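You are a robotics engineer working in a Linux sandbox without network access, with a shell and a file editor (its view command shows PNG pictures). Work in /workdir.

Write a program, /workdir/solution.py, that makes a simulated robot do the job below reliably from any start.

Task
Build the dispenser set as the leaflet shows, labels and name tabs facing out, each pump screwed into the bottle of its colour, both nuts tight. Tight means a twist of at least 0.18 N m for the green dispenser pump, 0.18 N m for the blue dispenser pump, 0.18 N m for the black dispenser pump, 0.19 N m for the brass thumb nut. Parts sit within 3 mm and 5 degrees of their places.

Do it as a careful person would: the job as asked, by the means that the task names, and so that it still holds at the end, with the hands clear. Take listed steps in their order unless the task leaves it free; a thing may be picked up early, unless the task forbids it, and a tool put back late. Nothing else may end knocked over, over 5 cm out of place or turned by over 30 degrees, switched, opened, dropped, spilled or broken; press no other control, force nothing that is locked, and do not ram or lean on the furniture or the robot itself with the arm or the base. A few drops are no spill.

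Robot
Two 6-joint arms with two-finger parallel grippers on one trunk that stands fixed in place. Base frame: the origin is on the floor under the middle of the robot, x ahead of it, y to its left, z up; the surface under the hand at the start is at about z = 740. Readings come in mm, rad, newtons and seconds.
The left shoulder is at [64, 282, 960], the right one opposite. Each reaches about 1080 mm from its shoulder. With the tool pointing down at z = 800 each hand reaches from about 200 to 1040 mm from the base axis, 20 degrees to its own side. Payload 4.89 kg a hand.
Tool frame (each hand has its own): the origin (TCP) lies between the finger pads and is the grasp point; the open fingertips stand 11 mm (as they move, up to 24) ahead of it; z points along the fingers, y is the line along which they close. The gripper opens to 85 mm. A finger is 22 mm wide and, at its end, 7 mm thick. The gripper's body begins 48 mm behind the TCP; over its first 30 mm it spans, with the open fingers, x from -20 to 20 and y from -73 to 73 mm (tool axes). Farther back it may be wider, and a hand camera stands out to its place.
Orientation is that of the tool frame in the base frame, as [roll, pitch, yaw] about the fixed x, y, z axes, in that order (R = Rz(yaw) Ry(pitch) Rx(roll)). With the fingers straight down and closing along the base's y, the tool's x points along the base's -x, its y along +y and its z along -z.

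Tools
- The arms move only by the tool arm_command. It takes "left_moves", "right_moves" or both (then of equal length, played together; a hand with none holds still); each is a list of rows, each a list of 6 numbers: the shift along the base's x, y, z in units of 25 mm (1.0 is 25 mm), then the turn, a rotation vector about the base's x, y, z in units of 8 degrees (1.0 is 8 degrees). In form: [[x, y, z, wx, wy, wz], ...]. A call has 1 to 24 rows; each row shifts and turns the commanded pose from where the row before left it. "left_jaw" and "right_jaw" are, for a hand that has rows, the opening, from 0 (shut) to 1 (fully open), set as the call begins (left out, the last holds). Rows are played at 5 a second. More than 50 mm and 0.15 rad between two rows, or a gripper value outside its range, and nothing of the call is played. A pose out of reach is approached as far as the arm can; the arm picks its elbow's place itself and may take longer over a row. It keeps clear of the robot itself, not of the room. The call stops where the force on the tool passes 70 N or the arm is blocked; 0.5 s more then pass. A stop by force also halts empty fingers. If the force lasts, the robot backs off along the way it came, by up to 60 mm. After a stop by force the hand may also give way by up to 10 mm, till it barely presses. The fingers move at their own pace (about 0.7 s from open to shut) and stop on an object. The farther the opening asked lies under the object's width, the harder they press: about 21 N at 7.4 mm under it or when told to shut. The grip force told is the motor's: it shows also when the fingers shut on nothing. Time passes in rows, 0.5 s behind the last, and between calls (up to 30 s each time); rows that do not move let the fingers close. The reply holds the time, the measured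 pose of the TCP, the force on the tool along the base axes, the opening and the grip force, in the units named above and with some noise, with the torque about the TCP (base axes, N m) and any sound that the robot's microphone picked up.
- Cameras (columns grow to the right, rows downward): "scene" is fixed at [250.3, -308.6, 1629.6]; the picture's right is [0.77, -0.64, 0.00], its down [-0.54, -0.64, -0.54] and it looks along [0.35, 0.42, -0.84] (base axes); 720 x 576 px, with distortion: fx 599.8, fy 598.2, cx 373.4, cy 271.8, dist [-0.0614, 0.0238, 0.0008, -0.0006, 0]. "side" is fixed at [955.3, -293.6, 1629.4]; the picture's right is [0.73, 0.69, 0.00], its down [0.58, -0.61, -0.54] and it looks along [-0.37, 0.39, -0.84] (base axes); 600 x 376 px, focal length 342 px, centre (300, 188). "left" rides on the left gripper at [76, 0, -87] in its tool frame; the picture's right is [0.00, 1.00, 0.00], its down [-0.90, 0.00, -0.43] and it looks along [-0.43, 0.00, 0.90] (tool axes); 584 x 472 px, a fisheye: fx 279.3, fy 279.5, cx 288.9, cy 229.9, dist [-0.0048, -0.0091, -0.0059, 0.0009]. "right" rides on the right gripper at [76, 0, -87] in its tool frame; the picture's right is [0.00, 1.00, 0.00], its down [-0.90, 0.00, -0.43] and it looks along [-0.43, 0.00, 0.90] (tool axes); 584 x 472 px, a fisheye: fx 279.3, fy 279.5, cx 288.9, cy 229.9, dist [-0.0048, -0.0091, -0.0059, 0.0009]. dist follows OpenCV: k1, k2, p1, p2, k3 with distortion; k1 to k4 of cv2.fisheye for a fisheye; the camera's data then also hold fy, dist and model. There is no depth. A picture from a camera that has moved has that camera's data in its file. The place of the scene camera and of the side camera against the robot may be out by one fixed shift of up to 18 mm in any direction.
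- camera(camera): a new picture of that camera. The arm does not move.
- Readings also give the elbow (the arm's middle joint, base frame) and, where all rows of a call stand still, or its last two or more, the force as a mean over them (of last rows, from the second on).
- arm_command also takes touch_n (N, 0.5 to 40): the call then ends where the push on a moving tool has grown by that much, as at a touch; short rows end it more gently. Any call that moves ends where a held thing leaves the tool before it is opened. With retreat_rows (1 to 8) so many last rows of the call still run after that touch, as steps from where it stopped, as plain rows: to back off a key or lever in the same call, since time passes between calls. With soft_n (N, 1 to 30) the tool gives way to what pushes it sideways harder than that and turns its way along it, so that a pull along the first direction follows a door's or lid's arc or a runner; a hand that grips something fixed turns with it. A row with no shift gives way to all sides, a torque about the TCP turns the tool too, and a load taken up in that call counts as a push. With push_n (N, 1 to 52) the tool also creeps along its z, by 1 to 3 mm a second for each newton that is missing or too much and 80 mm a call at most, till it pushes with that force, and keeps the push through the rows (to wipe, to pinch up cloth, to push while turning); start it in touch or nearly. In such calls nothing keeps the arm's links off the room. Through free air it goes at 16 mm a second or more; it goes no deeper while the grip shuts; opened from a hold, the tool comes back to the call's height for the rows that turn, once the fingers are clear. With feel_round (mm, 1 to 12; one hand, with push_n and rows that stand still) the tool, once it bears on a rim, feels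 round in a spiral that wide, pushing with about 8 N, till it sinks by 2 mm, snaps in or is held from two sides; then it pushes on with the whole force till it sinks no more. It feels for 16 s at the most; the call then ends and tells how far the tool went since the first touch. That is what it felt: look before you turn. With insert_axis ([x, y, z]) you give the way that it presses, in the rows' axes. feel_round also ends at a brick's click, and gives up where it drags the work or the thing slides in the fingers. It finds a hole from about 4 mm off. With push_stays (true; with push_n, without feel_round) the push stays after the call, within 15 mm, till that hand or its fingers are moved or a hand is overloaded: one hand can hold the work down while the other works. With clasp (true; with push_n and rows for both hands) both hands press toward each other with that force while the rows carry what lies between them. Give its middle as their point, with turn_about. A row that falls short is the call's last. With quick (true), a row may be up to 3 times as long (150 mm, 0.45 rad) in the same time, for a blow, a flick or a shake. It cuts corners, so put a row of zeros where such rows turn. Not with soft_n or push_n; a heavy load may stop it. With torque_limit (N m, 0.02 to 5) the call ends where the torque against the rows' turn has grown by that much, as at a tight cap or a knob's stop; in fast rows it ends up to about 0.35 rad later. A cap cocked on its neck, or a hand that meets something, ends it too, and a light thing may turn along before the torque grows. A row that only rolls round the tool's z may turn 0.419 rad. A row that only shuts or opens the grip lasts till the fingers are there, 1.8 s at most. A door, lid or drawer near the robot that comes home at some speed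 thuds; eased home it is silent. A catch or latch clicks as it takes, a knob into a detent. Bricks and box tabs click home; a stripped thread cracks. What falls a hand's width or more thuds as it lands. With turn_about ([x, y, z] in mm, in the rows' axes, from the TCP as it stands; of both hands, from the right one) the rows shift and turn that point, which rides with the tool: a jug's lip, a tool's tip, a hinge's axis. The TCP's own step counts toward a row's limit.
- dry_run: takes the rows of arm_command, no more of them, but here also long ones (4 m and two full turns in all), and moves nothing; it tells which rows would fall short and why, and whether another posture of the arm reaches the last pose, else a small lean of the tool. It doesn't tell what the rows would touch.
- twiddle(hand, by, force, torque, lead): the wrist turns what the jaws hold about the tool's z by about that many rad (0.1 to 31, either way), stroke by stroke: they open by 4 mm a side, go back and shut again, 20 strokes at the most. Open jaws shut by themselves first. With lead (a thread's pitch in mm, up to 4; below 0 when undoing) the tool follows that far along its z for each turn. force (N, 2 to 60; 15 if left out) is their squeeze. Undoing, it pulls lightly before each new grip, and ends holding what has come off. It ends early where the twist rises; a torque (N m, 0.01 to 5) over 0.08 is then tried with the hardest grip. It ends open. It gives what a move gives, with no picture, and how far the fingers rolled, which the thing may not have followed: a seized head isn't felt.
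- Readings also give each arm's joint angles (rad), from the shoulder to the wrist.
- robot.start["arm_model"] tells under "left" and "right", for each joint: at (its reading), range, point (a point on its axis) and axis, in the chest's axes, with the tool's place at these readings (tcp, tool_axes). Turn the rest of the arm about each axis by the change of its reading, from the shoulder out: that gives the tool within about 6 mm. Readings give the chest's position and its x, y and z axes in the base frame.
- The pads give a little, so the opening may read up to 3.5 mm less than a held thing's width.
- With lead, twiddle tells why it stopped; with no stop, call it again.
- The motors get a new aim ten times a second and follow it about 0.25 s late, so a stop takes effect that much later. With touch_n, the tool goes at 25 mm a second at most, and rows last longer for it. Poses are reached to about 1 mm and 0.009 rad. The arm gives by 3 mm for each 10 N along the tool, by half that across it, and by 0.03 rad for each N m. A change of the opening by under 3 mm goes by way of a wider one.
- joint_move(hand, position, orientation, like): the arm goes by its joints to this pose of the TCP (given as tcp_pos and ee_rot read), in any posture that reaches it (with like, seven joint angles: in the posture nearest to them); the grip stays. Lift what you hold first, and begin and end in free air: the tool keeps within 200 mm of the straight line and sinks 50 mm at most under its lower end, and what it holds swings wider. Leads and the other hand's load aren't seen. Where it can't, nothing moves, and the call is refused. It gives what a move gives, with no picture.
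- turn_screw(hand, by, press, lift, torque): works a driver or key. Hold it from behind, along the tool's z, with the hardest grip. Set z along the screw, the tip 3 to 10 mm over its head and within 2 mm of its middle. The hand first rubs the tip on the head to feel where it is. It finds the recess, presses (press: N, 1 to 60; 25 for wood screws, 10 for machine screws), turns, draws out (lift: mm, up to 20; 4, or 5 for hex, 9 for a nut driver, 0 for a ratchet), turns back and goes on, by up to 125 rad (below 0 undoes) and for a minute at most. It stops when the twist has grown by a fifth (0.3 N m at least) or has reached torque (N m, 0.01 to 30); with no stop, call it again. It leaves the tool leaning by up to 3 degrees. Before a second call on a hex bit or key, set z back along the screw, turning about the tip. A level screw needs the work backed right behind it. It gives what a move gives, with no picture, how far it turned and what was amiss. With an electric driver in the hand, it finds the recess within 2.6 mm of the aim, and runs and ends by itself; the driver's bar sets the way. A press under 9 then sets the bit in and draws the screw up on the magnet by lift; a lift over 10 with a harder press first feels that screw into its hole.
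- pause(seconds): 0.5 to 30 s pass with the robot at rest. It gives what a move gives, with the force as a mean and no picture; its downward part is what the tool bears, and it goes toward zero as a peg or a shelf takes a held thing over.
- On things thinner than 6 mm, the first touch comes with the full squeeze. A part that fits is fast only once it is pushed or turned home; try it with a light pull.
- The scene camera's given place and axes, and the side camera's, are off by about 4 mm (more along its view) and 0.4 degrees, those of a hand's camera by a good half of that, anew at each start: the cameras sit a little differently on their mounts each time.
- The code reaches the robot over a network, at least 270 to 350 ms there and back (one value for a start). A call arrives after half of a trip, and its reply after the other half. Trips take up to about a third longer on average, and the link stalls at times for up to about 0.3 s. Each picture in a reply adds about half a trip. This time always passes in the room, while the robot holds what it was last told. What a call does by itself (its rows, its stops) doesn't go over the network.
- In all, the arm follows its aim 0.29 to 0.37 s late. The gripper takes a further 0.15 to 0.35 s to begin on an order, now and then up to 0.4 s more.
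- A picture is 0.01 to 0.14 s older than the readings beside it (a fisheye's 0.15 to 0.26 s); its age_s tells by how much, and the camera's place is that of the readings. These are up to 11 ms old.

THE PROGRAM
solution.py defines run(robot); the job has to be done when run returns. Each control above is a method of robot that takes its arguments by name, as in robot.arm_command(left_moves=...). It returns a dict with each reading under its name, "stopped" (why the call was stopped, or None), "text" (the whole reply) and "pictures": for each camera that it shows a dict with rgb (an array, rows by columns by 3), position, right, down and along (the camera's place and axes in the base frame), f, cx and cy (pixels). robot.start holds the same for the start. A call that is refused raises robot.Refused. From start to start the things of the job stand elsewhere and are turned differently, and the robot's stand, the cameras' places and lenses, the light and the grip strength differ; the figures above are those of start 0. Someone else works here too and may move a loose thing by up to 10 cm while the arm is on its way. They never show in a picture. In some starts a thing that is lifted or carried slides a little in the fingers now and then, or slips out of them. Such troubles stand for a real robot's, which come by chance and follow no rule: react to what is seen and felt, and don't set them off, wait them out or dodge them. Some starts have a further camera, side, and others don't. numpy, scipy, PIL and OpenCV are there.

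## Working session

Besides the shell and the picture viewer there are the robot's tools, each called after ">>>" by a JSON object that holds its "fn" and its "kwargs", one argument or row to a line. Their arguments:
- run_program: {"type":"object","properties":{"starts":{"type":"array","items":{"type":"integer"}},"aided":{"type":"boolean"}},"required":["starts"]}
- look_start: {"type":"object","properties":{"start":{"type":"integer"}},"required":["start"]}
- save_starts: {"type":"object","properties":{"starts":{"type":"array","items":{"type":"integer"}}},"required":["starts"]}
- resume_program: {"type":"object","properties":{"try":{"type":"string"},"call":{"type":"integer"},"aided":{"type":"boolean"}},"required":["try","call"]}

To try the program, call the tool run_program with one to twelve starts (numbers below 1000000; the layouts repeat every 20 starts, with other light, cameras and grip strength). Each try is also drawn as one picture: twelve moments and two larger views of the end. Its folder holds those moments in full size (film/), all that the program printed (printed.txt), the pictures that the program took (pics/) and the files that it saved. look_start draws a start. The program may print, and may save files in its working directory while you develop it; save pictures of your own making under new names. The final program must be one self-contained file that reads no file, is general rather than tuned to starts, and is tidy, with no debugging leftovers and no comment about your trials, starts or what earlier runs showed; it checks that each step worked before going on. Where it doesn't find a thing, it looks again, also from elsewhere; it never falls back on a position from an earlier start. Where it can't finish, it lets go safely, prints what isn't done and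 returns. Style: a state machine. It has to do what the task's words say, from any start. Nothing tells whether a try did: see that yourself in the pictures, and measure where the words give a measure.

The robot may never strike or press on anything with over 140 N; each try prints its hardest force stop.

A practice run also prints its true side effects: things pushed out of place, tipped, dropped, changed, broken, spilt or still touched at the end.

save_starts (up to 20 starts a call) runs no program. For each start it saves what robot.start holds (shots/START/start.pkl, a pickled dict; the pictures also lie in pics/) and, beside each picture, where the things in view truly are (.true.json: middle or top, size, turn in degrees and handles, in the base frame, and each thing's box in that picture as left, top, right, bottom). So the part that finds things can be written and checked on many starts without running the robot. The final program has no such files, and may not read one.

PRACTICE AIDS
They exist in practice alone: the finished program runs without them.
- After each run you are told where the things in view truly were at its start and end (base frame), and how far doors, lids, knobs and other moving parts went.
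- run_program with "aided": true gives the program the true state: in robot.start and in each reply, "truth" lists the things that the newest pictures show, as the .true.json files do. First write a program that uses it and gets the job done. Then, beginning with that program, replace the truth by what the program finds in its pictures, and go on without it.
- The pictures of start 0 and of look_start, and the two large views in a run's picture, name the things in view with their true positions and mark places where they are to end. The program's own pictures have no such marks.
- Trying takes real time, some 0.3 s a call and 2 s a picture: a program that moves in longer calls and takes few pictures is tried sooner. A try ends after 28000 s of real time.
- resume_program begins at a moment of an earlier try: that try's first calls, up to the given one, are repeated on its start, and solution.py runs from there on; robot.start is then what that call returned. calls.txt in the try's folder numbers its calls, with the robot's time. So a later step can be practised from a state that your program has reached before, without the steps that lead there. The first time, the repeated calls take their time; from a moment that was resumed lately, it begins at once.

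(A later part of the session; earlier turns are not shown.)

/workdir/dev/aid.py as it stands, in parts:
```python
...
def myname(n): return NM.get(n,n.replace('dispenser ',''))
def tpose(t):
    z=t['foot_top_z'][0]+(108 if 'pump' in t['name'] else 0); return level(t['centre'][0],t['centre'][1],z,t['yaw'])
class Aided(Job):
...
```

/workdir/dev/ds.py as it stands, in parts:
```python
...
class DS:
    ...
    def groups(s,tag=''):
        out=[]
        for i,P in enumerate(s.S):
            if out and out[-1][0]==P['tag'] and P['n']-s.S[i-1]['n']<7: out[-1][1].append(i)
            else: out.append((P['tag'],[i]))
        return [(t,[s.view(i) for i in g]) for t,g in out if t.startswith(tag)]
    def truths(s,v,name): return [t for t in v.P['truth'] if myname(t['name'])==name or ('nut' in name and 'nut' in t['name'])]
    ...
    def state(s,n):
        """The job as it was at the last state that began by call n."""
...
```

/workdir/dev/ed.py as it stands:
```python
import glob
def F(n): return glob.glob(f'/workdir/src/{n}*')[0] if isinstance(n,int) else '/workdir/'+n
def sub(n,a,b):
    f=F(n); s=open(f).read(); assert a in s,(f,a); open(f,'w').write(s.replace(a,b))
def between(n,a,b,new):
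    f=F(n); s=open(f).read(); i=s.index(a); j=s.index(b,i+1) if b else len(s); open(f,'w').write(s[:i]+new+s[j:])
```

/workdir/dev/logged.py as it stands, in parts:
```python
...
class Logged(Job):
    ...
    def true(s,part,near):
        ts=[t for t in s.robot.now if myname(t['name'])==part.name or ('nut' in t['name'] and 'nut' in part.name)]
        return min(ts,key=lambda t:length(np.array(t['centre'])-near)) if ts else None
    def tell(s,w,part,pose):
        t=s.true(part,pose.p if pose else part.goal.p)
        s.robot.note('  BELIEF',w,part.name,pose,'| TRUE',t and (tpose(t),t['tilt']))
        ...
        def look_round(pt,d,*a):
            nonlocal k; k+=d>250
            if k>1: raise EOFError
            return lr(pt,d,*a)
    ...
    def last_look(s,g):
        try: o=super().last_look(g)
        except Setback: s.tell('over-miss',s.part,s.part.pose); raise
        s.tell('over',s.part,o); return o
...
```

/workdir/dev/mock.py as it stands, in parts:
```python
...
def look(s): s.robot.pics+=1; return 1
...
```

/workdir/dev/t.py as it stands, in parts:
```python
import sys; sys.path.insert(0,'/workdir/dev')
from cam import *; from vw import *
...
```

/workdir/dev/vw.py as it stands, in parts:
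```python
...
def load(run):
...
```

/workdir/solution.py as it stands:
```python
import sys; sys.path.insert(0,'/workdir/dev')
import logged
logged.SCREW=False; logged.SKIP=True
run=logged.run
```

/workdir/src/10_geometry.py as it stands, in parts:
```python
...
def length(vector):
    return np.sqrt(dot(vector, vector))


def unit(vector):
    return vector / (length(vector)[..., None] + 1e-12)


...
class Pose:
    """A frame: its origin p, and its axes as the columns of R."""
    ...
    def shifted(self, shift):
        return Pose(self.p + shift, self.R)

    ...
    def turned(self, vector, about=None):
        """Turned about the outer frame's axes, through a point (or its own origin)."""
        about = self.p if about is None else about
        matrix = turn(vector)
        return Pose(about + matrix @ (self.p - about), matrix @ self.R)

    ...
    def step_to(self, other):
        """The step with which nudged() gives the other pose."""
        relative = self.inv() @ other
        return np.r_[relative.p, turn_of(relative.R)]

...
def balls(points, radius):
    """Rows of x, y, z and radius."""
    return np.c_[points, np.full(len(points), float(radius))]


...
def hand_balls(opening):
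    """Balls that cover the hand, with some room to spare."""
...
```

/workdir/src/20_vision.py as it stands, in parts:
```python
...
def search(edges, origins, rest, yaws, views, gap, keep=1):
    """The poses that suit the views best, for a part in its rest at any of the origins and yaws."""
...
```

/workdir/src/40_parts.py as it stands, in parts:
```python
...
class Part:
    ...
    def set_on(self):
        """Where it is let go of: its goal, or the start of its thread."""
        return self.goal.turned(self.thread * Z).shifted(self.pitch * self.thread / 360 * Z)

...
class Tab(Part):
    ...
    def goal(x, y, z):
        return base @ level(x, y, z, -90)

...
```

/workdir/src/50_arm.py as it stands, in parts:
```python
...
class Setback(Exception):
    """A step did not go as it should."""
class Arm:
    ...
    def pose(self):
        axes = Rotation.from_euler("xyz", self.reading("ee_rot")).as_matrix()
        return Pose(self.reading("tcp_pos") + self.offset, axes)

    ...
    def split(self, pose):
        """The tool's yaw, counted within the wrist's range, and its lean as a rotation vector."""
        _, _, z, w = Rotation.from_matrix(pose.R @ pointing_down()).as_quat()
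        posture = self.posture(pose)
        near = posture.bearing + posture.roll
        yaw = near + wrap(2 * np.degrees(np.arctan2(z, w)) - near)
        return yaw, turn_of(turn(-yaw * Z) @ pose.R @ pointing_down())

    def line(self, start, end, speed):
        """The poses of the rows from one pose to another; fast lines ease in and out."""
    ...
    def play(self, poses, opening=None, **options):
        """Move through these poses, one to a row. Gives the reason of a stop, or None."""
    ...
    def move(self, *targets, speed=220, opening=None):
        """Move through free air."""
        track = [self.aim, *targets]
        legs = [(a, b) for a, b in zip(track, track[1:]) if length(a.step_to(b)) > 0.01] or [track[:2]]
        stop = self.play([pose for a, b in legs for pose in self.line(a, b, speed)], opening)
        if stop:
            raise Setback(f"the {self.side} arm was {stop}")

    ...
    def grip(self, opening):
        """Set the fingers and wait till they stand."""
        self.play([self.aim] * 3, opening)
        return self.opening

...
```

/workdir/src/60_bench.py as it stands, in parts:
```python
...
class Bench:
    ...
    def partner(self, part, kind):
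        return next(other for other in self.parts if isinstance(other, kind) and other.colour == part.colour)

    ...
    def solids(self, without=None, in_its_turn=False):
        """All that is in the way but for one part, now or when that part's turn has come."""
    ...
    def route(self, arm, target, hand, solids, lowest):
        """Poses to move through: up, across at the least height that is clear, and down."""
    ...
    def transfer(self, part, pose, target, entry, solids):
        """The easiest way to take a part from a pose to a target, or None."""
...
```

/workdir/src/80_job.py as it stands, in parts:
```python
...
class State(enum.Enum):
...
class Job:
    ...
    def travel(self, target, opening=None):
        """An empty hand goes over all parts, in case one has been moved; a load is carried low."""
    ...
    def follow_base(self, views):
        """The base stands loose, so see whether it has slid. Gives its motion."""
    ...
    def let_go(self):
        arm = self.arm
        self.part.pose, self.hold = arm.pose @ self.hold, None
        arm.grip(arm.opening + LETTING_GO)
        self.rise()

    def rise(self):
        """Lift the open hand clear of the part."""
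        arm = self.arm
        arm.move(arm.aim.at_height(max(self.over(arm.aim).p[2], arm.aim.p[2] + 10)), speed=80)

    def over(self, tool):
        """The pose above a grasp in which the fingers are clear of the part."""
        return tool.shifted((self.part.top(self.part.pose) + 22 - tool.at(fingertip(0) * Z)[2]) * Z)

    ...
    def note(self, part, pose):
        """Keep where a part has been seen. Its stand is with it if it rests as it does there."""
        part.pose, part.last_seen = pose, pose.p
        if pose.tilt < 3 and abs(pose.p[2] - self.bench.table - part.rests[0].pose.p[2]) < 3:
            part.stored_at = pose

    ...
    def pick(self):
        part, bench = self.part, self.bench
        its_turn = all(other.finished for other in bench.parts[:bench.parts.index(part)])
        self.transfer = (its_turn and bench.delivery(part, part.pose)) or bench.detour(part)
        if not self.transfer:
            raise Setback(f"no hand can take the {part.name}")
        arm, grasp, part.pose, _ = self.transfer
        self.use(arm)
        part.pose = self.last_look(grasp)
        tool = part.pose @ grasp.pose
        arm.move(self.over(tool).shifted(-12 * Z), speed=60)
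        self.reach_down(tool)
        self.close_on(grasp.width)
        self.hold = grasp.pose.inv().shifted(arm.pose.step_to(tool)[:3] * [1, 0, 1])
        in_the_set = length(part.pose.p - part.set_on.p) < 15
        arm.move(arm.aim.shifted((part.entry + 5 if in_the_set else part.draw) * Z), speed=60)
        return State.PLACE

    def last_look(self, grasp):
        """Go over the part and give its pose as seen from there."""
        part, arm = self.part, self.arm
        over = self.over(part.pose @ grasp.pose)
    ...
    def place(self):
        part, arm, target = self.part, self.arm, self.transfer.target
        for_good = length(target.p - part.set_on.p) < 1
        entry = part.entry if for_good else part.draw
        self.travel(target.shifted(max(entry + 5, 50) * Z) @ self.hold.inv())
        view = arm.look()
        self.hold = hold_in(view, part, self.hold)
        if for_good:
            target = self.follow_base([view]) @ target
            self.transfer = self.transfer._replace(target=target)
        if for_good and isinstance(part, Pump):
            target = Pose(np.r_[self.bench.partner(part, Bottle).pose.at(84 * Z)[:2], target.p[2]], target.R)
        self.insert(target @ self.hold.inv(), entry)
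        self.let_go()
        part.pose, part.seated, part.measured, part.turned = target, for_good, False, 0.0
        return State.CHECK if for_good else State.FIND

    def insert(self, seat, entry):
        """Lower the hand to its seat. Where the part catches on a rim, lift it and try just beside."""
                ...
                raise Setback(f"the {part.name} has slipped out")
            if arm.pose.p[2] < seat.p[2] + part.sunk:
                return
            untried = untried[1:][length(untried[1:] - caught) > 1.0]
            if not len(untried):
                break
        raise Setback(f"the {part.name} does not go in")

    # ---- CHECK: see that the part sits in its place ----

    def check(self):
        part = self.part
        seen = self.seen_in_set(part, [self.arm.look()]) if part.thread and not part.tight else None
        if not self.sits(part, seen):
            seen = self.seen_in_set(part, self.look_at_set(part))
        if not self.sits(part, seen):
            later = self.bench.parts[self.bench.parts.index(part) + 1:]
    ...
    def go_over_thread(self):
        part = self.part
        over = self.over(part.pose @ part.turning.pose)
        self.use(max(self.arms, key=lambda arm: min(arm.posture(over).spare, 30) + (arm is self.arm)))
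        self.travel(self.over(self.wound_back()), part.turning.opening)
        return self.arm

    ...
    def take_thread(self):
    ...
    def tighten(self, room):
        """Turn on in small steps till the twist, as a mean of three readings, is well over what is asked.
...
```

```bash
cd /workdir; python3 dev/h1.py 013
```

```text
bar 12 fit med [-0.2  0.   0.5 -0.1  0.1 -0.1] mad [0.4 0.1 0.3 0.1 0.3 0.1] true med [ 0.   0.  -0.1] q [78.2 85.5] n [ 98.2 102.5]
bottle 36 fit med [ 0.3  0.2 -0.3  0.1 -0.2  0. ] mad [1.4 0.2 0.2 0.  0.8 0. ] true med [ 0.1 -0.2  0.1] q [ 96. 100.] n [26. 26.]
    013 223 99 black SLID 1.0 26 [-0.1  0.2  1.4 -0.1  1.4 -0. ] T [0.5 0.4 7.6] 0
    013 224 84 black  1.0 26 [-1.6  0.   0.5 -0.   1.5  0. ] T [-0.4  0.   4. ] 0
    013 225 87 black  1.0 26 [-1.4 -0.  -0.1  0.1  1.   0. ] T [-0.2  0.2  0.1] 0
    013 225 161 green  1.0 26 [-1.4  0.4 -0.4  0.1  0.8 -0. ] T [ 0.3  0.2 -0.1] 0
    013 228 164 green SLID 1.0 26 [ 3.1  0.6  1.4  0.1 -0.9 -0.1] T [1.  0.5 4.2] 0
    013 231 164 green  1.0 26 [-1.5  0.3  1.1  0.2  0.2 -0. ] T [-0.9 -1.3  3.3] 0
    013 236 162 green  1.0 26 [ 2.3  0.  -0.1  0.1 -1.2  0. ] T [ 0.5 -0.2 -0.4] 0
    013 239 88 black  1.0 26 [ 0.6  0.2  0.8  0.   0.5 -0. ] T [0.3 0.3 4.1] 0
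    013 239 124 blue SLID 1.0 26 [-1.3  0.1  1.4  0.1  2.   0. ] T [-0.9  0.6  6.7] 0
nut 23 fit med [ 0.1 -0.1  0.1 -0.  -0.1  0. ] mad [0.6 0.2 0.7 0.  0.4 0. ] true med [-0.1 -0.1  0.2] q [100. 100.] n [18. 19.]
    013 230 275 right  1.0 21 [ 0.1 -0.4  0.4 -0.1 -0.2  0. ] T [ 0.1 -0.4  4.5] 179
    013 231 260 right  1.0 18 [-0.3 -0.2  0.4 -0.  -0.3  0. ] T [-1.8  0.5  0.2] 0
pump 41 fit med [-0.6  0.   1.1  0.  -0.8  0. ] mad [0.5 0.1 0.7 0.2 0.4 0.1] true med [-0.2 -0.   0.3] q [75. 84.] n [45. 56.]
    013 223 328 black  0.88 57 [-0.7  0.6  2.3  0.  -0.8  0. ] T [-0.5 -0.   2.9] 0
    013 223 381 green  0.8 45 [-2.5  0.1  2.7  0.2  1.  -0.1] T [-5.5 -0.1  0.8] 3
    013 223 455 green  0.8 45 [-2.4 -0.1  2.5  0.3  1.1  0. ] T [-5.4 -0.5  0.7] 2
    013 223 515 green  0.73 45 [-3.2  0.1  2.   0.   1.2  0.1] T [-5.8  0.4  1.2] 3
    013 223 522 green  0.75 44 [-2.9 -0.   1.6  0.   1.2 -0. ] T [-5.4 -0.1  0.9] 2
    013 225 274 black  0.8 55 [-0.   0.2  0.5 -0.3 -0.8  0.2] T [ 1.4 -0.3  0.4] 0
    013 226 332 green  0.93 58 [-0.6  0.2  0.3  0.1 -1.6  0.1] T [-2.1 -0.5  0.7] 0
    013 230 425 green  0.82 56 [-2.1 -0.   2.5  0.2 -0.8  0.1] T [-2.  -0.9  3. ] 1
    013 230 483 green  0.82 56 [-2.3  0.1  2.6  0.1 -0.8  0.1] T [-2.3 -0.9  3. ] 1
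    013 230 491 green SLID 0.85 56 [-3.2  0.   5.   0.1  0.7 -0.3] T [-6.3  1.1  4.3] 3
tab 33 fit med [ 0.   0.5  0.5  0.4 -0.1  0.1] mad [0.  0.8 0.5 0.8 0.1 0.1] true med [-0.   0.4  0.2] q [ 94.6 100. ] n [32. 32.]
    013 222 361 black  0.97 32 [ 0.  -7.8  3.3 -7.6 -0.1  0.1] T [-0.2 -0.2  0.4] 0
    013 223 1160 black  0.95 32 [ 0.  -3.7  1.4 -4.  -0.1  0.1] T [-0.5  0.1  1. ] 0
    013 224 428 black  0.97 32 [ 0.  -8.1  3.2 -7.6 -0.1  0.1] T [0.3 0.7 0.2] 0
    013 224 459 blue SLID 1.0 32 [ 0.   0.2 -2.4  1.8 -0.1  0.1] T [-0.   0.3 -3.2] 0
    013 225 374 black  0.97 32 [-0.  -4.8  1.9 -5.1  0.1 -0.2] T [-0.5  0.4  0.2] 0
    013 226 396 black  0.97 32 [ 0.  -3.8  1.6 -4.1  0.   0.2] T [0.3 0.5 0.3] 0
    013 228 422 black  0.97 32 [ 0.  -7.4  3.  -7.2 -0.   0.1] T [-0.3  0.8  0.2] 0
    013 230 819 black  0.97 32 [-0.  -6.1  2.5 -6.1  0.1 -0.2] T [0.1 1.2 1.3] 0
    013 233 360 black  0.97 32 [-0.  -5.   2.7 -5.5  0.   0. ] T [-0.6  0.4  0.2] 0
    013 234 417 black  0.97 34 [ 0.   2.1 -0.1  2.4 -0.   0.1] T [ 0.1  0.1 -0.1] 0
    013 236 360 black  0.96 32 [-0.  -7.7  3.2 -7.3  0.1  0.1] T [-0.3  0.5 -0.2] 0
trough 21 fit med [ 0.   0.  -1.1  1.8 -0.6  0. ] mad [0.2 0.8 0.4 1.7 0.3 0.3] true med [ 0.   0.7 -3. ] q [83. 90.] n [105. 107.]
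    013 222 331 drip  0.83 107 [ 0.2  0.5 -0.9  0.6 -0.6  0.1] T [ 0.6 -1.3 -2.8] 1
    013 223 686 drip SLID 0.81 106 [ 0.2  3.5  1.5  2.5 -0.6 -0.1] T [-0.4  4.8 -3. ] 11
    013 223 762 drip  0.85 105 [-0.4  1.5 -0.2  3.2 -0.3 -0.1] T [-0.3  1.7 -3.6] 8
    013 223 842 drip  0.94 105 [-0.2  1.7 -1.   4.8 -0.7 -0.4] T [-0.7  1.9 -4.3] 8
    013 223 917 drip  0.95 105 [-0.3  1.8 -0.9  5.2 -0.6 -0.4] T [-0.5  0.9 -3.6] 8
    013 223 1009 drip  0.93 105 [-0.3  1.8 -0.9  5.3 -0.6 -0.3] T [-0.7  1.3 -3.8] 8
    013 223 1092 drip SLID 0.92 111 [-0.4  1.2 -5.7 -0.7 -0.9 -0.6] T [-0.9  1.6 -7.4] 1
    013 223 1121 drip  0.97 105 [ 0.1 -0.2 -1.5  2.1 -0.3 -0.3] T [ 0.9  0.1 -1.4] 1
    013 225 338 drip  0.89 106 [-0.3 -1.8 -0.1 -5.8 -0.3  0.3] T [-1.2 -1.2 -2.5] 1
    013 228 381 drip  0.9 108 [ 0.2  0.4 -1.4  0.4 -0.5  0.2] T [ 0.7 -1.1 -3.3] 1
    013 230 692 drip SLID 0.88 106 [-0.1  0.5  2.4 -3.6 -0.2  0.3] T [0.  2.3 1.1] 1
    013 230 759 drip SLID 0.94 113 [ 0.5  2.9 -5.6  3.9 -1.  -0.5] T [ 0.   2.6 -9.3] 5
```

```bash
cd /workdir; cat > /tmp/a.py <<'E'
import sys,re; sys.path.insert(0,'/workdir/dev')
from ds import *
for f in sorted(glob.glob('/workdir/runs/01[0-9]_*/log.txt')):
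    L=open(f).read().split('\n'); run=f.split('/')[3]
    for i,l in enumerate(L):
        if re.search('left the|leaves|no longer|slipped',l) and ' arm ' in l[:14]:
            st=[x for x in L[:i] if 'STATE' in x][-1]; name=' '.join(st.split()[3:5]); n=int(l.split()[0][1:])
            prev=[x for x in L[:i] if ' arm ' in x[:14]][-1]
            print(run,st[:40],'| from',re.search(r'\[[-0-9., ]+\]',prev)[0],'to',re.search(r'\[[-0-9., ]+\]',l)[0],l.split()[3],l[l.index('stopped'):][:18])
            S=load(run); k=0
            for P in S:
                if P['n']>n:
                    ts=[t for t in P['truth'] if myname(t['name']).startswith(name) or 'nut' in name and 'nut' in t['name']]
                    if ts: print('     ',P['n'],[(t['centre'],t['yaw'],t['tilt']) for t in ts]); k+=1
                    if k: break
E
python3 /tmp/a.py; dev/rng 013 239 248 285 170 | grep -v shot | head -30
```

```text
011_start114 #176 STATE PUT_IN locking bar 360.3 257 | from [473.1, -150.6, 789.8] to [473.5, -151.8, 896.3] 16 stopped in row 8 (
      179 [([471.0, -152.0, 756.0], -91.0, 0)]
012_start207 #80 STATE PLACE black bottle 175.2 169 2 | from [900.4, 259.7, 857.3] to [708.8, 50.2, 883.7] 24 stopped in row 17 
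      88 [([775.0, 162.0, 804.0], -143.0, 0)]
012_start207 #172 STATE PLACE blue bottle 384.6 305 3 | from [647.4, 219.0, 857.7] to [677.8, 149.2, 891.5] 24 stopped in row 10 
      180 [([697.0, 172.0, 759.0], 45.0, 90)]
012_start209 #1309 STATE PLACE left nut 2273.1 2668 4 | from [636.7, 180.7, 893.0] to [637.3, 181.6, 915.7] 3 stopped in row 3 (
      1317 [([637.0, 181.0, 865.0], -159.0, 0), ([463.0, -147.0, 747.0], 78.0, 0)]
013_start224 #276 STATE PICK black pump 573.0 608 29 | from [581.4, -155.3, 883.0] to [582.3, -156.2, 1008.7] 13 stopped in row 13 
#248 r 3 {jaw: 0.0} [482,-329.5,765.8] [2.971] w 26.3 g29 F [0.13,-0.08,0.09] 
#249 r 2 [481.7,-329.6,787.1] [2.971] w 26.3 g29 F [-0.7,0.2,0.3] 
#249 STATE PLACE right nut 517.6 504 27
#250 r 20 [526.8,-301.6,939.4] [3.03] w 0.0 g24 F [-0.2,-0.5,0.2] STOP13 the held thing left the tool
#250 SETBACK the right was STOP13 the held thing left the tool
#250 STATE RECOVER right nut 521.0 506 27
#251 r 3 {jaw: 0.0} [526.6,-302.7,938.9] [3.028] w 0.0 g23 F [0.08,0.19,0.02] 
#252 r 3 {jaw: 0.07} [526.6,-302.7,938.9] [3.028] w 6.0 g0 F [-0.11,0.02,0.01] 
#253 r 1 [526.6,-302.7,938.9] [3.028] w 6.0 g0 F [-0.22,0.37,-0.18] 
#253 STATE FIND right nut 525.6 508 27
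#254 r 1 [526.6,-303,961.2] [3.028] w 6.0 g0 F [-0.7,0.1,0.4] 
#255 r 11 {jaw: 1.0} [521,-285.9,961.9] [1.92] w 85.3 g0 F [0.6,0,-0.7] 
#258 r 13 {jaw: 1.0} [507.9,-302.1,961.8] [3.136] w 85.3 g0 F [-0.7,0,-0.3] 
#261 r 13 {jaw: 1.0} [519.6,-321.3,960.8] [-1.918] w 85.3 g0 F [0.7,0.6,-0.4] 
#264 r 24 {jaw: 1.0} [501,-330,962] [1.572] w 85.3 g0 F [-1.1,1.2,0.1] 
#265 r 5 {jaw: 1.0} [499.6,-328.6,859] [1.571] w 85.3 g0 F [0.1,0.4,-0.8] 
#268 r 15 {jaw: 1.0} [508.7,-326.3,857.1] [-3.14] w 85.3 g0 F [0.2,-0.7,0.8] 
#271 r 15 {jaw: 1.0} [502.4,-319.5,858.4] [-1.571] w 85.3 g0 F [-0.1,0.5,-0.4] 
#273 measure q 0.95 0.96 n 126 right nut [503.8,-324.4,734.6] -0.0 t0.5 | TRUE ([503,-324,740] 120.0 t0,180)
#273 STATE PICK right nut 564.8 541 28
#273 SETBACK no hand can take the right nut
#273 STATE RECOVER right nut 564.8 545 32
#274 r 3 {jaw: 1.0} [502.4,-319.6,858.4] [-1.572] w 85.3 g0 F [-0.02,0.13,-0.03] 
#275 r 7 [503.4,-320.3,934.9] [-1.572] w 85.3 g0 F [0.7,-0.3,-0.3] 
#275 STATE FIND right nut 573.4 550 32
#276 r 24 {jaw: 1.0} [502.6,-328.8,933.7] [1.708] w 85.3 g0 F [-0.6,-0.1,-0.2] 
#277 r 4 {jaw: 1.0} [501.1,-328.5,851.8] [1.57] w 85.3 g0 F [-0.2,-0.1,0.1] 
#280 r 15 {jaw: 1.0} [508.7,-324,853.6] [-3.14] w 85.3 g0 F [-0.4,-0.3,0.2] 
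#283 r 16 {jaw: 1.0} [503.1,-319,853.8] [-1.569] w 85.3 g0 F [0.2,-1.2,0.4] 
#285 measure q 0.95 0.96 n 126 right nut [503.8,-324.3,734.6] -0.0 t0.5 | TRUE ([503,-324,740] 120.0 t0,180)Traceback (most recent call last):
  File "/tmp/a.py", line 14, in <module>
    if ts: print('     ',P['n'],[(t['centre'],t['yaw'],t['tilt']) for t in ts]); k+=1
                                              ~^^^^^^^
KeyError: 'yaw'
```

```bash
cd /workdir; sed -i "s/t\['yaw'\]/t.get('yaw')/; s#01\[0-9\]_#013_#" /tmp/a.py; sed -i "s/z,t\['yaw'\])/z,t.get('yaw',0))/" dev/aid.py; python3 /tmp/a.py; cat runs/013_start224/printed.txt; dev/rng 013 224 284 335 150 | grep -v -E "shot| [lr] 3 \[|jaw: 1.0" | head -40
```

```text
013_start224 #276 STATE PICK black pump 573.0 608 29 | from [581.4, -155.3, 883.0] to [582.3, -156.2, 1008.7] 13 stopped in row 13 
#286 PICK: the left arm was stopped in row 13 (left hand): the held thing left the tool
The dispenser set is built.
calls 507 real 1043 cpu 36
#285 l 3 {jaw: 0.0} [581.4,-155.3,883] [1.532] w 28.0 g38 F [0.1,0.17,0.28] 
#286 l 13 [582.3,-156.2,1008.7] [1.533] w 0.0 g22 F [-0.6,-0.6,0.2] STOP13 the held thing left the tool
#286 SETBACK the left was STOP13 the held thing left the tool
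#286 STATE RECOVER black pump 600.0 635 30
#287 l 3 {jaw: 0.0} [582.3,-156.2,1008.6] [1.533] w 0.0 g22 F [0.1,0.07,-0.02] 
#288 l 3 {jaw: 0.07} [582.3,-156.2,1008.6] [1.533] w 5.9 g0 F [0.09,0.05,0.14] 
#289 l 1 [582.3,-156.2,1008.6] [1.533] w 5.9 g0 F [-0.1,0.01,0.26] 
#289 STATE FIND black pump 604.7 639 30
#299 l 1 [576.1,-173.2,970.9] [-1.916] w 85.3 g0 F [0.3,-0.7,-0.4] 
#308 measure q 0.87 0.88 n 234 black pump [581.6,-155.3,854.4] -94.0 t0.0 | TRUE ([582,-155,855] -94.0 t0,0)
#308 STATE PICK black pump 641.7 678 31
#309 l 24 {jaw: 0.48} [581.3,-155,972] [1.758] w 40.2 g0 F [-0.7,-0.3,0.2] 
#310 l 4 {jaw: 0.48} [581.2,-155,946.9] [1.499] w 40.8 g0 F [0.1,0.4,0.5] 
#312 over q 0.90 0.90 n 78 black pump [581.6,-155,854.4] -94.0 t0.0 | TRUE ([582,-155,855] -94.0 t0,0)
#313 l 1 [581.7,-155.2,937.1] [1.501] w 40.6 g0 F [0.5,-0.2,-0.3] 
#314 l 11 {touch_n: 4} [581.7,-155.3,883.6] [1.501] w 40.6 g0 F [0.4,0.4,0] 
#315 l 3 {jaw: 0.0} [581.7,-155.3,883.2] [1.501] w 27.9 g38 F [-0.22,0.26,0.12] 
#316 l 13 [582.1,-154.4,1009.7] [1.501] w 27.9 g39 F [-0.5,-0.5,0.8] 
#316 STATE PLACE black pump 662.0 699 32
#317 l 24 [673.3,9,1026.1] [-1.93] w 27.9 g38 F [0.2,-0.1,-0.4] 
#320 held q 0.89 0.89 n 56 black pump [683.3,24.2,997.2] 84.4 t0.1 | TRUE ([683,25,998] 84.0 t0,0)
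#320 HOLDFIT [-0.02 0.07 1.41 0.24 -1.07 -0.02] EXP [683.3,24.2,997.2] 84.4 t0.1
#321 l 1 [682.2,24.4,1020.9] [-1.66] w 27.9 g38 F [-0.1,-0.6,0.3] 
#322 l 23 {touch_n: 3} [683.2,25.6,907.1] [-1.66] w 27.9 g38 F [-0.9,0.5,0.2] 
#328 l 7 {touch_n: 6} [683,24.2,894.1] [-1.66] w 27.9 g38 F [0.4,-0.6,-0.4] STOP7 
#329 l 3 {jaw: 0.4} [683.1,24.1,894.1] [-1.66] w 34.7 g0 F [0.46,-0.04,0.18] 
#330 l 7 [682.9,23.6,957.1] [-1.66] w 34.7 g0 F [-0.7,0.7,-0.5] 
#330 STATE CHECK black pump 692.7 742 32
#332 set q 0.86 0.86 n 78 black pump [682.9,24.4,864.9] 85.0 t0.4 | TRUE ([683,24,866] 85.0 t0,0)
#332 STATE SCREW black pump 694.1 745 32
#332 STATE PICK blue pump 694.1 745 32
#333 l 24 {jaw: 0.48} [520.7,-143.8,956.9] [1.669] w 41.3 g0 F [0.7,-1,-0.3] 
#334 l 3 {jaw: 0.48} [512.3,-151.3,947.7] [1.536] w 41.3 g0 F [-0.5,-0.8,0.2] Traceback (most recent call last):
  File "/tmp/a.py", line 14, in <module>
    if ts: print('     ',P['n'],[(t['centre'],t.get('yaw'),t['tilt']) for t in ts]); k+=1
                                                           ~^^^^^^^^
KeyError: 'tilt'
```

```bash
cd /workdir; sed -i "s/myname(t\['name'\]).startswith(name) or/myname(t['name']).startswith(name) and 'tilt' in t or/" /tmp/a.py; python3 /tmp/a.py; cat runs/013_start230/printed.txt;  dev/rng 013 230 355 425 150 | grep -v -E "shot| [lr] 3 \[|jaw: 1.0" | head -40
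```

```text
013_start224 #276 STATE PICK black pump 573.0 608 29 | from [581.4, -155.3, 883.0] to [582.3, -156.2, 1008.7] 13 stopped in row 13 
      292 [([582.0, -155.0, 811.0], -94.0, 0)]
013_start230 #239 STATE PLACE right nut 485.2 521 27 | from [499.3, -276.7, 787.4] to [638.9, -159.3, 939.5] 21 stopped in row 18 
      247 [([569.0, -248.0, 747.0], 98.0, 180), ([735.0, 178.0, 871.0], -123.0, 0)]
013_start230 #540 STATE PLACE drip trough 1080.3 1279 | from [469.8, 106.4, 792.6] to [538.0, 122.1, 846.5] 12 stopped in row 8 (
      548 [([468.0, 5.0, 748.0], 81.0, 0)]
013_start234 #229 STATE PLACE left nut 458.1 471 29 | from [347.9, -432.2, 788.3] to [349.1, -431.6, 915.5] 24 stopped in row 8 (
      238 [([351.0, -425.0, 747.0], 107.0, 0), ([526.0, -507.0, 747.0], -162.0, 0)]
013_start239 #249 STATE PLACE right nut 517.6 504 27 | from [481.7, -329.6, 787.1] to [526.8, -301.6, 939.4] 20 stopped in row 13 
      257 [([503.0, -324.0, 747.0], 120.0, 180), ([735.0, 78.0, 871.0], 43.0, 0)]
#240 PLACE: the left arm was stopped in row 18 (left hand): the held thing left the tool
#372 PLACE: the blue pump does not go in
#478 PLACE: the green pump does not go in
#485 PLACE: the tube of the green pump does not go in
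#541 PLACE: the left arm was stopped in row 8 (left hand): the held thing left the tool
#618 CHECK: the drip trough does not sit in its place
#636 PICK: the drip trough is not where it was
#652 PICK: the drip trough is not where it was
#668 PICK: the drip trough is not where it was
#754 PLACE: the drip trough does not go in
The dispenser set is built.
calls 890 real 1798 cpu 41
#355 r 2 [732.8,48.7,904.8] [-1.644] w 27.7 g29 F [1.4,-1,-1.1] 
#357 r 6 {touch_n: 6} [733.6,49.7,901] [-1.644] w 27.7 g29 F [-0.5,-0.2,0.9] STOP5 
#358 r 2 [734,46.8,905.2] [-1.644] w 27.7 g28 F [0.2,0,-0.2] 
#360 r 6 {touch_n: 6} [735.3,47.8,901.1] [-1.635] w 27.7 g29 F [0.1,-0.3,1.2] STOP5 
#361 r 2 [732.8,47.9,905] [-1.644] w 27.7 g29 F [0.1,0.1,0.1] 
#363 r 6 {touch_n: 6} [732.3,48.5,901.1] [-1.644] w 27.7 g28 F [0.5,0.7,-0.1] STOP4 
#364 r 2 [733.6,46.5,905.2] [-1.635] w 27.7 g29 F [0.2,0.5,-0.5] 
#366 r 6 {touch_n: 6} [733.8,47,901.1] [-1.635] w 27.7 g29 F [0.6,-0.2,0.2] STOP5 
#367 r 2 [734.7,46.4,904.7] [-1.644] w 27.7 g29 F [0,-0.5,0.1] 
#368 r 6 {touch_n: 6} [735.3,46.6,901.4] [-1.643] w 27.7 g28 F [-0.2,0.2,2.5] STOP4 
#369 r 2 [735.3,48.2,904.8] [-1.636] w 27.7 g29 F [0.3,0.1,-0.5] 
#372 r 7 {touch_n: 6} [736.1,49.2,901.2] [-1.636] w 27.7 g28 F [0.3,0.8,1.3] STOP5 
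#372 SETBACK the blue pump does not go in
#372 STATE RECOVER blue pump 745.9 851 31
#373 r 3 {jaw: 0.0} [736.2,49.2,901.2] [-1.636] w 27.7 g29 F [-0.06,0.07,0.71] 
#374 r 16 [736.1,48.7,1024] [-1.636] w 27.7 g28 F [-0.3,1,-0.5] 
#374 STATE PLACE blue pump 751.7 859 31
#375 r 1 [734.8,48.7,1023.8] [-1.636] w 27.7 g28 F [0.2,0,0.5] 
#377 held q 0.84 0.84 n 57 blue pump [734,48.2,994.4] 86.3 t0.3 | TRUE ([735,48,996] 87.0 t0,0)
#377 HOLDFIT [-0.9 0.16 1.49 0.1 -0.53 0.23] EXP [734,48.2,994.4] 86.3 t0.3
#378 r 1 [734.8,48.6,1019.9] [-1.644] w 27.7 g28 F [0.1,0.5,-0.7] 
#379 r 23 {touch_n: 3} [734,48.5,906.4] [-1.644] w 27.7 g28 F [0.7,1.2,-0.7] 
#380 r 7 {touch_n: 6} [734.3,48.9,901] [-1.644] w 27.7 g29 F [-0.3,1.2,0.6] STOP5 
#381 r 2 [733.9,46.8,904.7] [-1.636] w 27.7 g29 F [0.8,0.7,0.8] 
#384 r 6 {touch_n: 6} [734.3,48.6,901.3] [-1.636] w 27.7 g28 F [0.1,-0.3,1] STOP5 
#385 r 2 [734.4,47.4,905.2] [-1.644] w 27.7 g28 F [-0.4,0.2,-1] 
#388 r 6 {touch_n: 6} [733.5,47.8,901.2] [-1.644] w 27.7 g29 F [-0.5,-0.4,2.3] STOP5 
#389 r 2 [735.1,48.3,904.9] [-1.635] w 27.7 g28 F [0.6,0.1,-0.2] 
#390 r 6 {touch_n: 6} [735.4,48.6,901.2] [-1.635] w 27.7 g28 F [1.6,0.7,2.3] STOP5 
#391 r 2 [732.2,48.5,905] [-1.636] w 27.7 g29 F [0,0.4,-0.2] 
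#393 r 6 {touch_n: 6} [733.2,49.5,901.3] [-1.635] w 27.7 g28 F [0.6,-0.3,0.9] STOP5 
#394 r 2 [734.6,45.9,904.4] [-1.644] w 27.7 g29 F [0.3,0,-0.1] 
#399 r 7 {touch_n: 6} [734.8,47.4,901.4] [-1.644] w 27.7 g29 F [-0.3,0.3,0.8] STOP5 
#400 r 2 [732.4,47.8,904.7] [-1.644] w 27.7 g28 F [-0.3,0.7,-0.3] 
#403 r 6 {touch_n: 6} [732.5,49,901.3] [-1.644] w 27.7 g28 F [0,-0.6,2.1] STOP4 
#404 r 2 [733.7,46.8,905] [-1.635] w 27.7 g28 F [-0.7,0.7,0.4] 
#406 r 6 {touch_n: 6} [734.5,46.9,901.1] [-1.636] w 27.7 g28 F [0.6,-0.5,1] STOP5 
#407 r 2 [733.3,49,904.8] [-1.636] w 27.7 g28 F [0.2,-1.1,0.1] 
#409 r 6 {touch_n: 6} [734.8,50.2,894.1] [-1.636] w 27.7 g28 F [0,0.3,1.2] STOP6 
#410 r 3 {jaw: 0.4} [734.8,50.2,894.2] [-1.636] w 33.0 g0 F [-0.03,-0.03,0.18] 
```

```bash
cd /workdir; cat > dev/h2.py <<'E'
import re
from ds import *
for f in sorted(glob.glob('/workdir/runs/013_*/log.txt')):
    L=open(f).read().split('\n'); run=f.split('/')[3]; d=DS(run)
    for i,l in enumerate(L):
        m=re.match(r'#(\d+) STATE CHECK (\w+) pump',l)
        if m:
            j=d.state(int(m[1])); p=j.part; b=j.bench.partner(p,Bottle)
            k=max(k for k in range(i) if 'STATE PICK' in L[k]); k=min(q for q in range(k,i) if 'STATE PLACE' in L[q])
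            tr=[]
            for x in L[k:i]:
                if "touch_n': 6" in x:
                    a=re.findall(r'\[([-0-9., ]+)\]',x); pos,rot=[np.array(v.split(','),float) for v in a[:2]]
                    t=Pose(pos+j.arm.offset,Rotation.from_euler('xyz',rot).as_matrix())@j.transfer.grasp.pose.inv(); tr.append((t.p-p.goal.p)[:2])
            T=[t for P in d.S if P['n']<int(m[1]) for t in P['truth'] if myname(t['name'])==b.name][-1]
            np.set_printoptions(precision=1)
            print(run[9:],m[2][:3],j.arm.side[0],'est',(b.pose.at(84*Z)-p.goal.p)[:2],'true',(T['centre']-p.goal.p)[:2],T['yaw'],'in',tr[-1],len(tr),*tr[:-1][:3])
E
cd dev; python3 h2.py
```

```text
222 bla r est [-0.1  0.7] true [0.3 0.8] -90.0 in [0.1 0.2] 1
222 blu r est [0.2 0.4] true [0.4 0.8] -90.0 in [-0.  1.] 1
222 gre r est [ 0.4 -0.5] true [ 0.5 -0.2] -92.0 in [1.  0.3] 1
223 bla r est [0.5 0.1] true [1.1 2.1] -90.0 in [0.8 2.2] 3 [1.1 1. ] [ 0.4 -0. ]
223 blu l est [-0.1 -0.1] true [-0.1  2.1] -91.0 in [0.  1.2] 1
223 gre l est [1.2 0.5] true [0.7 3.1] -81.0 in [-0.2  2.5] 7 [1.9 1.1] [-0.2  0.9] [0.8 0.8]
224 bla l est [-0.3 -0.9] true [-0.3 -0.7] -91.0 in [-0.3 -0.7] 1
224 blu l est [ 0.9 -0.8] true [ 0.3 -0.7] -91.0 in [ 1.8 -1. ] 2 [ 1.5 -1.2]
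224 gre l est [-0.4 -0.8] true [-0.1 -0.7] -91.0 in [ 0.4 -0.9] 1
225 bla r est [ 0.7 -0.7] true [1.  0.2] -90.0 in [ 0.3 -1.2] 1
225 blu l est [0.2 0.1] true [-0.1  0.2] -90.0 in [0.6 0.3] 1
225 gre r est [ 0.4 -0.9] true [-0.1 -0.8] -90.0 in [ 0.8 -0.5] 1
226 bla r est [-0.4  0.2] true [-1.  -0.1] -91.0 in [-0.3  0.3] 2 [1.2 0.6]
226 blu r est [-0.   0.1] true [-0.1 -0.1] -90.0 in [0.4 0.3] 3 [-1.   0.2] [ 0.4 -0.7]
226 gre r est [-0.2  0.5] true [-0.2 -0.1] -90.0 in [0.9 0.4] 1
228 bla r est [0.5 0.2] true [ 1.  -0.6] -90.0 in [ 0.8 -0.2] 1
228 blu r est [0.5 0.5] true [0.9 0.4] -87.0 in [0.2 0.2] 1
228 gre r est [0.2 0.8] true [-0.1  0.4] -90.0 in [0.5 0.9] 1
230 bla r est [-0.4 -0.8] true [0.3 0.5] -91.0 in [0.3 0.7] 5 [-0.3 -0.2] [-0.7 -0.8] [ 0.  -1.1]
230 blu r est [-0.3 -0.7] true [1.4 1.5] -90.0 in [0.3 1.4] 21 [-0.1 -0. ] [ 0.1 -0.8] [-1.  -0.2]
230 gre r est [ 0.  -0.6] true [0.5 0.5] -88.0 in [-0.1  0.1] 1
231 bla r est [-0.6  0.9] true [-1.5  1.2] -91.0 in [-1.2  1.2] 1
231 blu r est [0.4 0.2] true [-0.4  0.2] -92.0 in [ 1.1 -0.1] 1
231 gre r est [0.8 0.6] true [-0.3  0.2] -90.0 in [0.8 0.3] 1
233 bla r est [0.9 0.4] true [0.7 1.3] -91.0 in [ 0.6 -0.1] 1
233 blu l est [ 0.2 -0.8] true [-0.2 -0.7] -91.0 in [ 0.3 -1.1] 1
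233 gre r est [ 0.9 -0.8] true [ 0.9 -0.7] -87.0 in [ 0.3 -0.8] 1
234 bla r est [-0.5  0.6] true [-0.6  0.1] -90.0 in [-0.6  0.8] 1
234 blu r est [ 0.4 -0.6] true [-0.5 -0.9] -90.0 in [-0.2 -1.2] 1
234 gre r est [-0.2 -0.2] true [-0.5  0.1] -90.0 in [ 0.3 -0.4] 1
236 bla r est [ 0.5 -1.1] true [ 0.4 -1.1] -90.0 in [ 0.3 -0.2] 1
236 blu r est [ 0.6 -0.4] true [ 0.3 -0.1] -92.0 in [ 0.5 -0.3] 1
236 gre r est [ 0.4 -0.5] true [ 0.2 -1.1] -90.0 in [ 0.6 -0.2] 1
```

```bash
cd /workdir/dev; export OMP_NUM_THREADS=1 OPENBLAS_NUM_THREADS=1; cat > h3.py <<'E'
from ds import *
for f in sorted(glob.glob('/workdir/runs/01[23]_*/log.txt')):
    run=f.split('/')[3]; d=DS(run)
    for t,vs in d.groups('CHECK drip'):
        if len(vs)<3: continue
        j=d.state(vs[0].P['n']); p=j.part; j.follow_base(vs); T=d.truths(vs[0],p.name)[0]
        out=[]
        for e,sp in ((p.sunken_edges,[.75,.75,.75,.75,.75,2]),(p.sunken_edges,[1,1,3,.3,2,1])):
            F=Fit(e,p.goal,vs,sp,(8,5,3,2,2),frame=p.goal); out.append(f"{F.quality:.2f} {p.goal.step_to(F.pose).round(1)} ends {(F.pose.at(p.guides)[:,2]-p.goal.p[2]).round(1)}")
        print(run[9:],T['centre'][2],T['tilt'],*out,sep=' | ')
E
python3 h3.py
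```

```text
222 | 774.0 | 0 | 0.98 [ 0.5 -0.2 -0.1  2.  -0.1 -0.1] ends [ 0.2 -0.3] | 0.98 [ 0.7 -0.5  0.1  0.5 -0.  -0.1] ends [0.2 0.1]
223 | 777.0 | 2 | 0.72 [ 0.8 -0.9  1.   1.7 -2.  -0.9] ends [ 4.7 -2.8] | 0.73 [ 1.  -1.8  2.4  0.2 -2.8 -1.2] ends [ 7.7 -2.9]
223 | 774.0 | 0 | 0.96 [-0.6 -0.4 -0.   1.6 -0.  -0. ] ends [ 0.  -0.1] | 0.92 [-0.5 -0.7 -0.1  0.3  0.2  0. ] ends [-0.4  0.2]
224 | 774.0 | 0 | 0.85 [-0.3 -0.6  0.1  1.1  0.2 -0.1] ends [-0.2  0.4] | 0.85 [-0.3 -0.8  0.   0.1  0.2 -0.1] ends [-0.3  0.4]
225 | 774.0 | 0 | 0.99 [ 0.4 -0.3  0.2  1.9  0.   0.1] ends [0.1 0.2] | 0.99 [ 0.4 -0.6  0.3  0.5  0.1  0.1] ends [0.2 0.5]
226 | 774.0 | 0 | 0.95 [ 0.3 -0.6  0.   1.7 -0.   0. ] ends [ 0.1 -0. ] | 0.91 [ 0.3 -0.9 -0.2  0.2 -0.2 -0. ] ends [ 0.1 -0.5]
228 | 774.0 | 0 | 0.97 [ 0.2 -0.6 -0.   1.4  0.3  0.1] ends [-0.5  0.5] | 0.99 [ 0.2 -0.9  0.   0.4  0.3  0.1] ends [-0.5  0.5]
230 | 777.0 | 2 | 0.71 [ 2.2 -1.5  2.3  1.4 -1.4 -0.5] ends [ 5.  -0.5] | 0.69 [ 2.1 -2.   2.7  0.2 -1.7 -0.5] ends [ 5.9 -0.5]
230 | 774.0 | 0 | 0.97 [ 0.6 -0.8  0.2  1.7  0.  -0.1] ends [0.2 0.3] | 0.97 [ 0.6 -1.1  0.4  0.4  0.1 -0. ] ends [0.3 0.6]
231 | 777.0 | 2 | 0.67 [ 1.3 -1.7  3.   2.  -1.6 -0.7] ends [ 6.1 -0.1] | 0.63 [ 1.2 -2.3  3.6  0.3 -1.9 -0.8] ends [7.2 0. ]
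231 | 774.0 | 0 | 1.00 [-0.1 -0.6  0.   1.2 -0.2 -0.1] ends [ 0.4 -0.4] | 1.00 [-0.1 -0.8  0.1  0.4 -0.2 -0.1] ends [ 0.4 -0.2]
233 | 774.0 | 0 | 0.98 [ 0.2 -0.8  0.5  1.6 -0.1  0. ] ends [0.6 0.4] | 0.97 [ 0.2 -1.1  0.5  0.3 -0.1  0. ] ends [0.6 0.4]
234 | 774.0 | 0 | 0.97 [-0.5 -0.7  0.8  2.6 -0.1  0. ] ends [1.  0.5] | 0.95 [-0.3 -1.2  0.6  0.4  0.2  0.1] ends [0.3 0.9]
236 | 774.0 | 0 | 0.99 [ 0.1 -0.8  0.7  2.1 -0.   0. ] ends [0.8 0.6] | 0.96 [ 0.1 -1.4  1.2  0.5  0.1  0. ] ends [1.1 1.3]
```

```bash
cd /workdir/dev; cat > /tmp/e.py <<'E'
import sys; sys.path.insert(0,'/workdir/dev')
from ed import *
sub(80,'''        self.insert(target @ self.hold.inv(), entry)
        self.let_go()
''','''        if for_good and isinstance(part, Trough):
            self.lay_in(target @ self.hold.inv())
        else:
            self.insert(target @ self.hold.inv(), entry)
        self.let_go()
''')
sub(80,'''    # ---- CHECK: see''','''    def lay_in(self, seat):
        """The trough is held by one end. That end goes in first; drawn to its wall and wagged, the other follows."""
        arm, inward = self.arm, unit(((seat @ self.hold).p - seat.p) * [1, 1, 0])
        self.insert(seat.shifted(1.5 * inward), self.part.entry)
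        arm.play([arm.aim.shifted(-back * inward).turned(angle * Z)
                  for back, angle in np.repeat([(3, 0), (2, 1.2), (2, -1.2), (2, 0)], 3, axis=0)])

    # ---- CHECK: see''')
sub(80,'''        part.pose = self.last_look(grasp)
        tool = part.pose @ grasp.pose
''','''        in_the_set = length(part.pose.p - part.set_on.p) < 15
        if in_the_set:
            self.travel(self.over(part.pose @ grasp.pose), grasp.opening)
        else:
            part.pose = self.last_look(grasp)
        tool = part.pose @ grasp.pose
''')
sub(80,'''        in_the_set = length(part.pose.p - part.set_on.p) < 15
        arm.move(arm.aim.shifted''','''        arm.move(arm.aim.shifted''')
E
python3 /tmp/e.py
cat > hooks.py <<'E'
"""Development only: drop parts on purpose to get pictures of fallen parts; test that threads stay tight."""
from logged import *
import logged,os,re,random
def start_no():
    m=re.search(r'start(\d+)',os.getcwd()); return int(m[1]) if m else None
def drop(s,rng):
    arm,part=s.arm,s.part
    tgt=s.transfer.target.shifted(max(part.entry+5,50)*Z)@s.hold.inv()
    hand=np.vstack([hand_balls(round(arm.opening)),balls(s.hold.at(part.skin),0)])
    tr=[arm.aim]+s.bench.route(arm,tgt,hand,s.bench.solids(part),0)
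    poses=[p for a,b in zip(tr,tr[1:]) if length(a.step_to(b))>.01 for p in arm.line(a,b,150)]
    k=max(int(len(poses)*rng.uniform(.1,.9)),1); k0=max(k-2,0)
    if k0: arm.play(poses[:k0])
    s.robot.note('DROP',part.name,poses[k-1]@s.hold)
    arm.play(poses[k0:k+2],arm.opening+8)
    raise Setback('dropped on purpose '+part.name)
class Data(Logged):
    def take_stock(s,v):
        super().take_stock(v); r=s.rng=random.Random(); P=s.bench.parts; k=r.randrange(3); bar=r.random()<.3
        s.drop={P[k].name,P[6+k].name,P[6+(k+1)%3].name}|{p.name for p in P[11:]+P[4:6]}|{p.name for p,q in ((P[3],bar),(P[10],r.random()<.6),(P[6+(k+2)%3],bar)) if q}
        s.reviewed=True
    def place(s):
        if s.part.name in s.drop: s.fell=s.part; drop(s,s.rng)
        return super().place()
    def find(s):
        p=s.part
        if getattr(s,'fell',None) is not p: return super().find()
        s.robot.tag='search '+p.name; s.look_round(np.r_[p.last_seen[:2],s.bench.table+40],280,35 if isinstance(p,Bottle) else 22,70)
        s.robot.now=[t for P in s.robot.shots[-3:] for t in P['truth'] if 'tilt' in t and t['centre'] not in getattr(s,'old',[])]
        t=s.true(p,p.last_seen); print('FELL',p.name,t and (t['centre'],t.get('yaw'),t['tilt']))
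        s.robot.tag='fallen '+p.name
        if t: s.old=getattr(s,'old',[])+[t['centre']]; s.look_round(np.array(t['centre']),200,25,90)
        p.finished=True; p.pose=None
        return State.CHOOSE
    def step(s,state):
        if state is State.SCREW: s.part.finished=True; return State.CHOOSE
        return super().step(state)
    def measure_bottles(s): pass
class Tight(Logged):
    def review(s):
        out=super().review()
        for p in s.bench.parts[4:9:2]:
            s.part=p; s.robot.note('STATE RETIGHT',p.name); arm=s.go_over_thread(); arm.look(); s.tell('before',p,p.pose)
            if isinstance(p,Pump): s.tell('before',s.bench.partner(p,Bottle),p.pose)
            s.take_thread(); ok=s.tighten(50); arm.grip(p.turning.opening); s.rise(); arm.look(); s.tell('after %s'%ok,p,p.pose)
            if isinstance(p,Pump): s.tell('after',s.bench.partner(p,Bottle),p.pose)
        return State.END
def mixed(robot):
    n=start_no(); print('cwd',os.getcwd()[-30:])
    return (Data if (n%2 if n is not None else random.random()<.5) else Tight)(robot)
E
cd ..; sed -i 's/ts=\[t for t in s.robot.now if myname(t\[.name.\])==part.name or/ts=[t for t in s.robot.now if myname(t["name"])==part.name or/' dev/logged.py; dev/build dev "import hooks; logged.HOOK=hooks.mixed; logged.SKIP=True; logged.LIMIT=2700"; cat solution.py; cd dev; timeout 500 python3 mock.py 3 | tail -3
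```

```text
import sys; sys.path.insert(0,'/workdir/dev')
import logged
import hooks; logged.HOOK=hooks.mixed; logged.SKIP=True; logged.LIMIT=2700
run=logged.run
The dispenser set is built.
3 bot:L2 bot:L2 bot:L2 bar:L0 nut:L0 nut:R0 pum:R12 pum:L0 pum:R32 tro:L0 tab:L7 tab:L7 tab:L7 391 3069 112 13s
```

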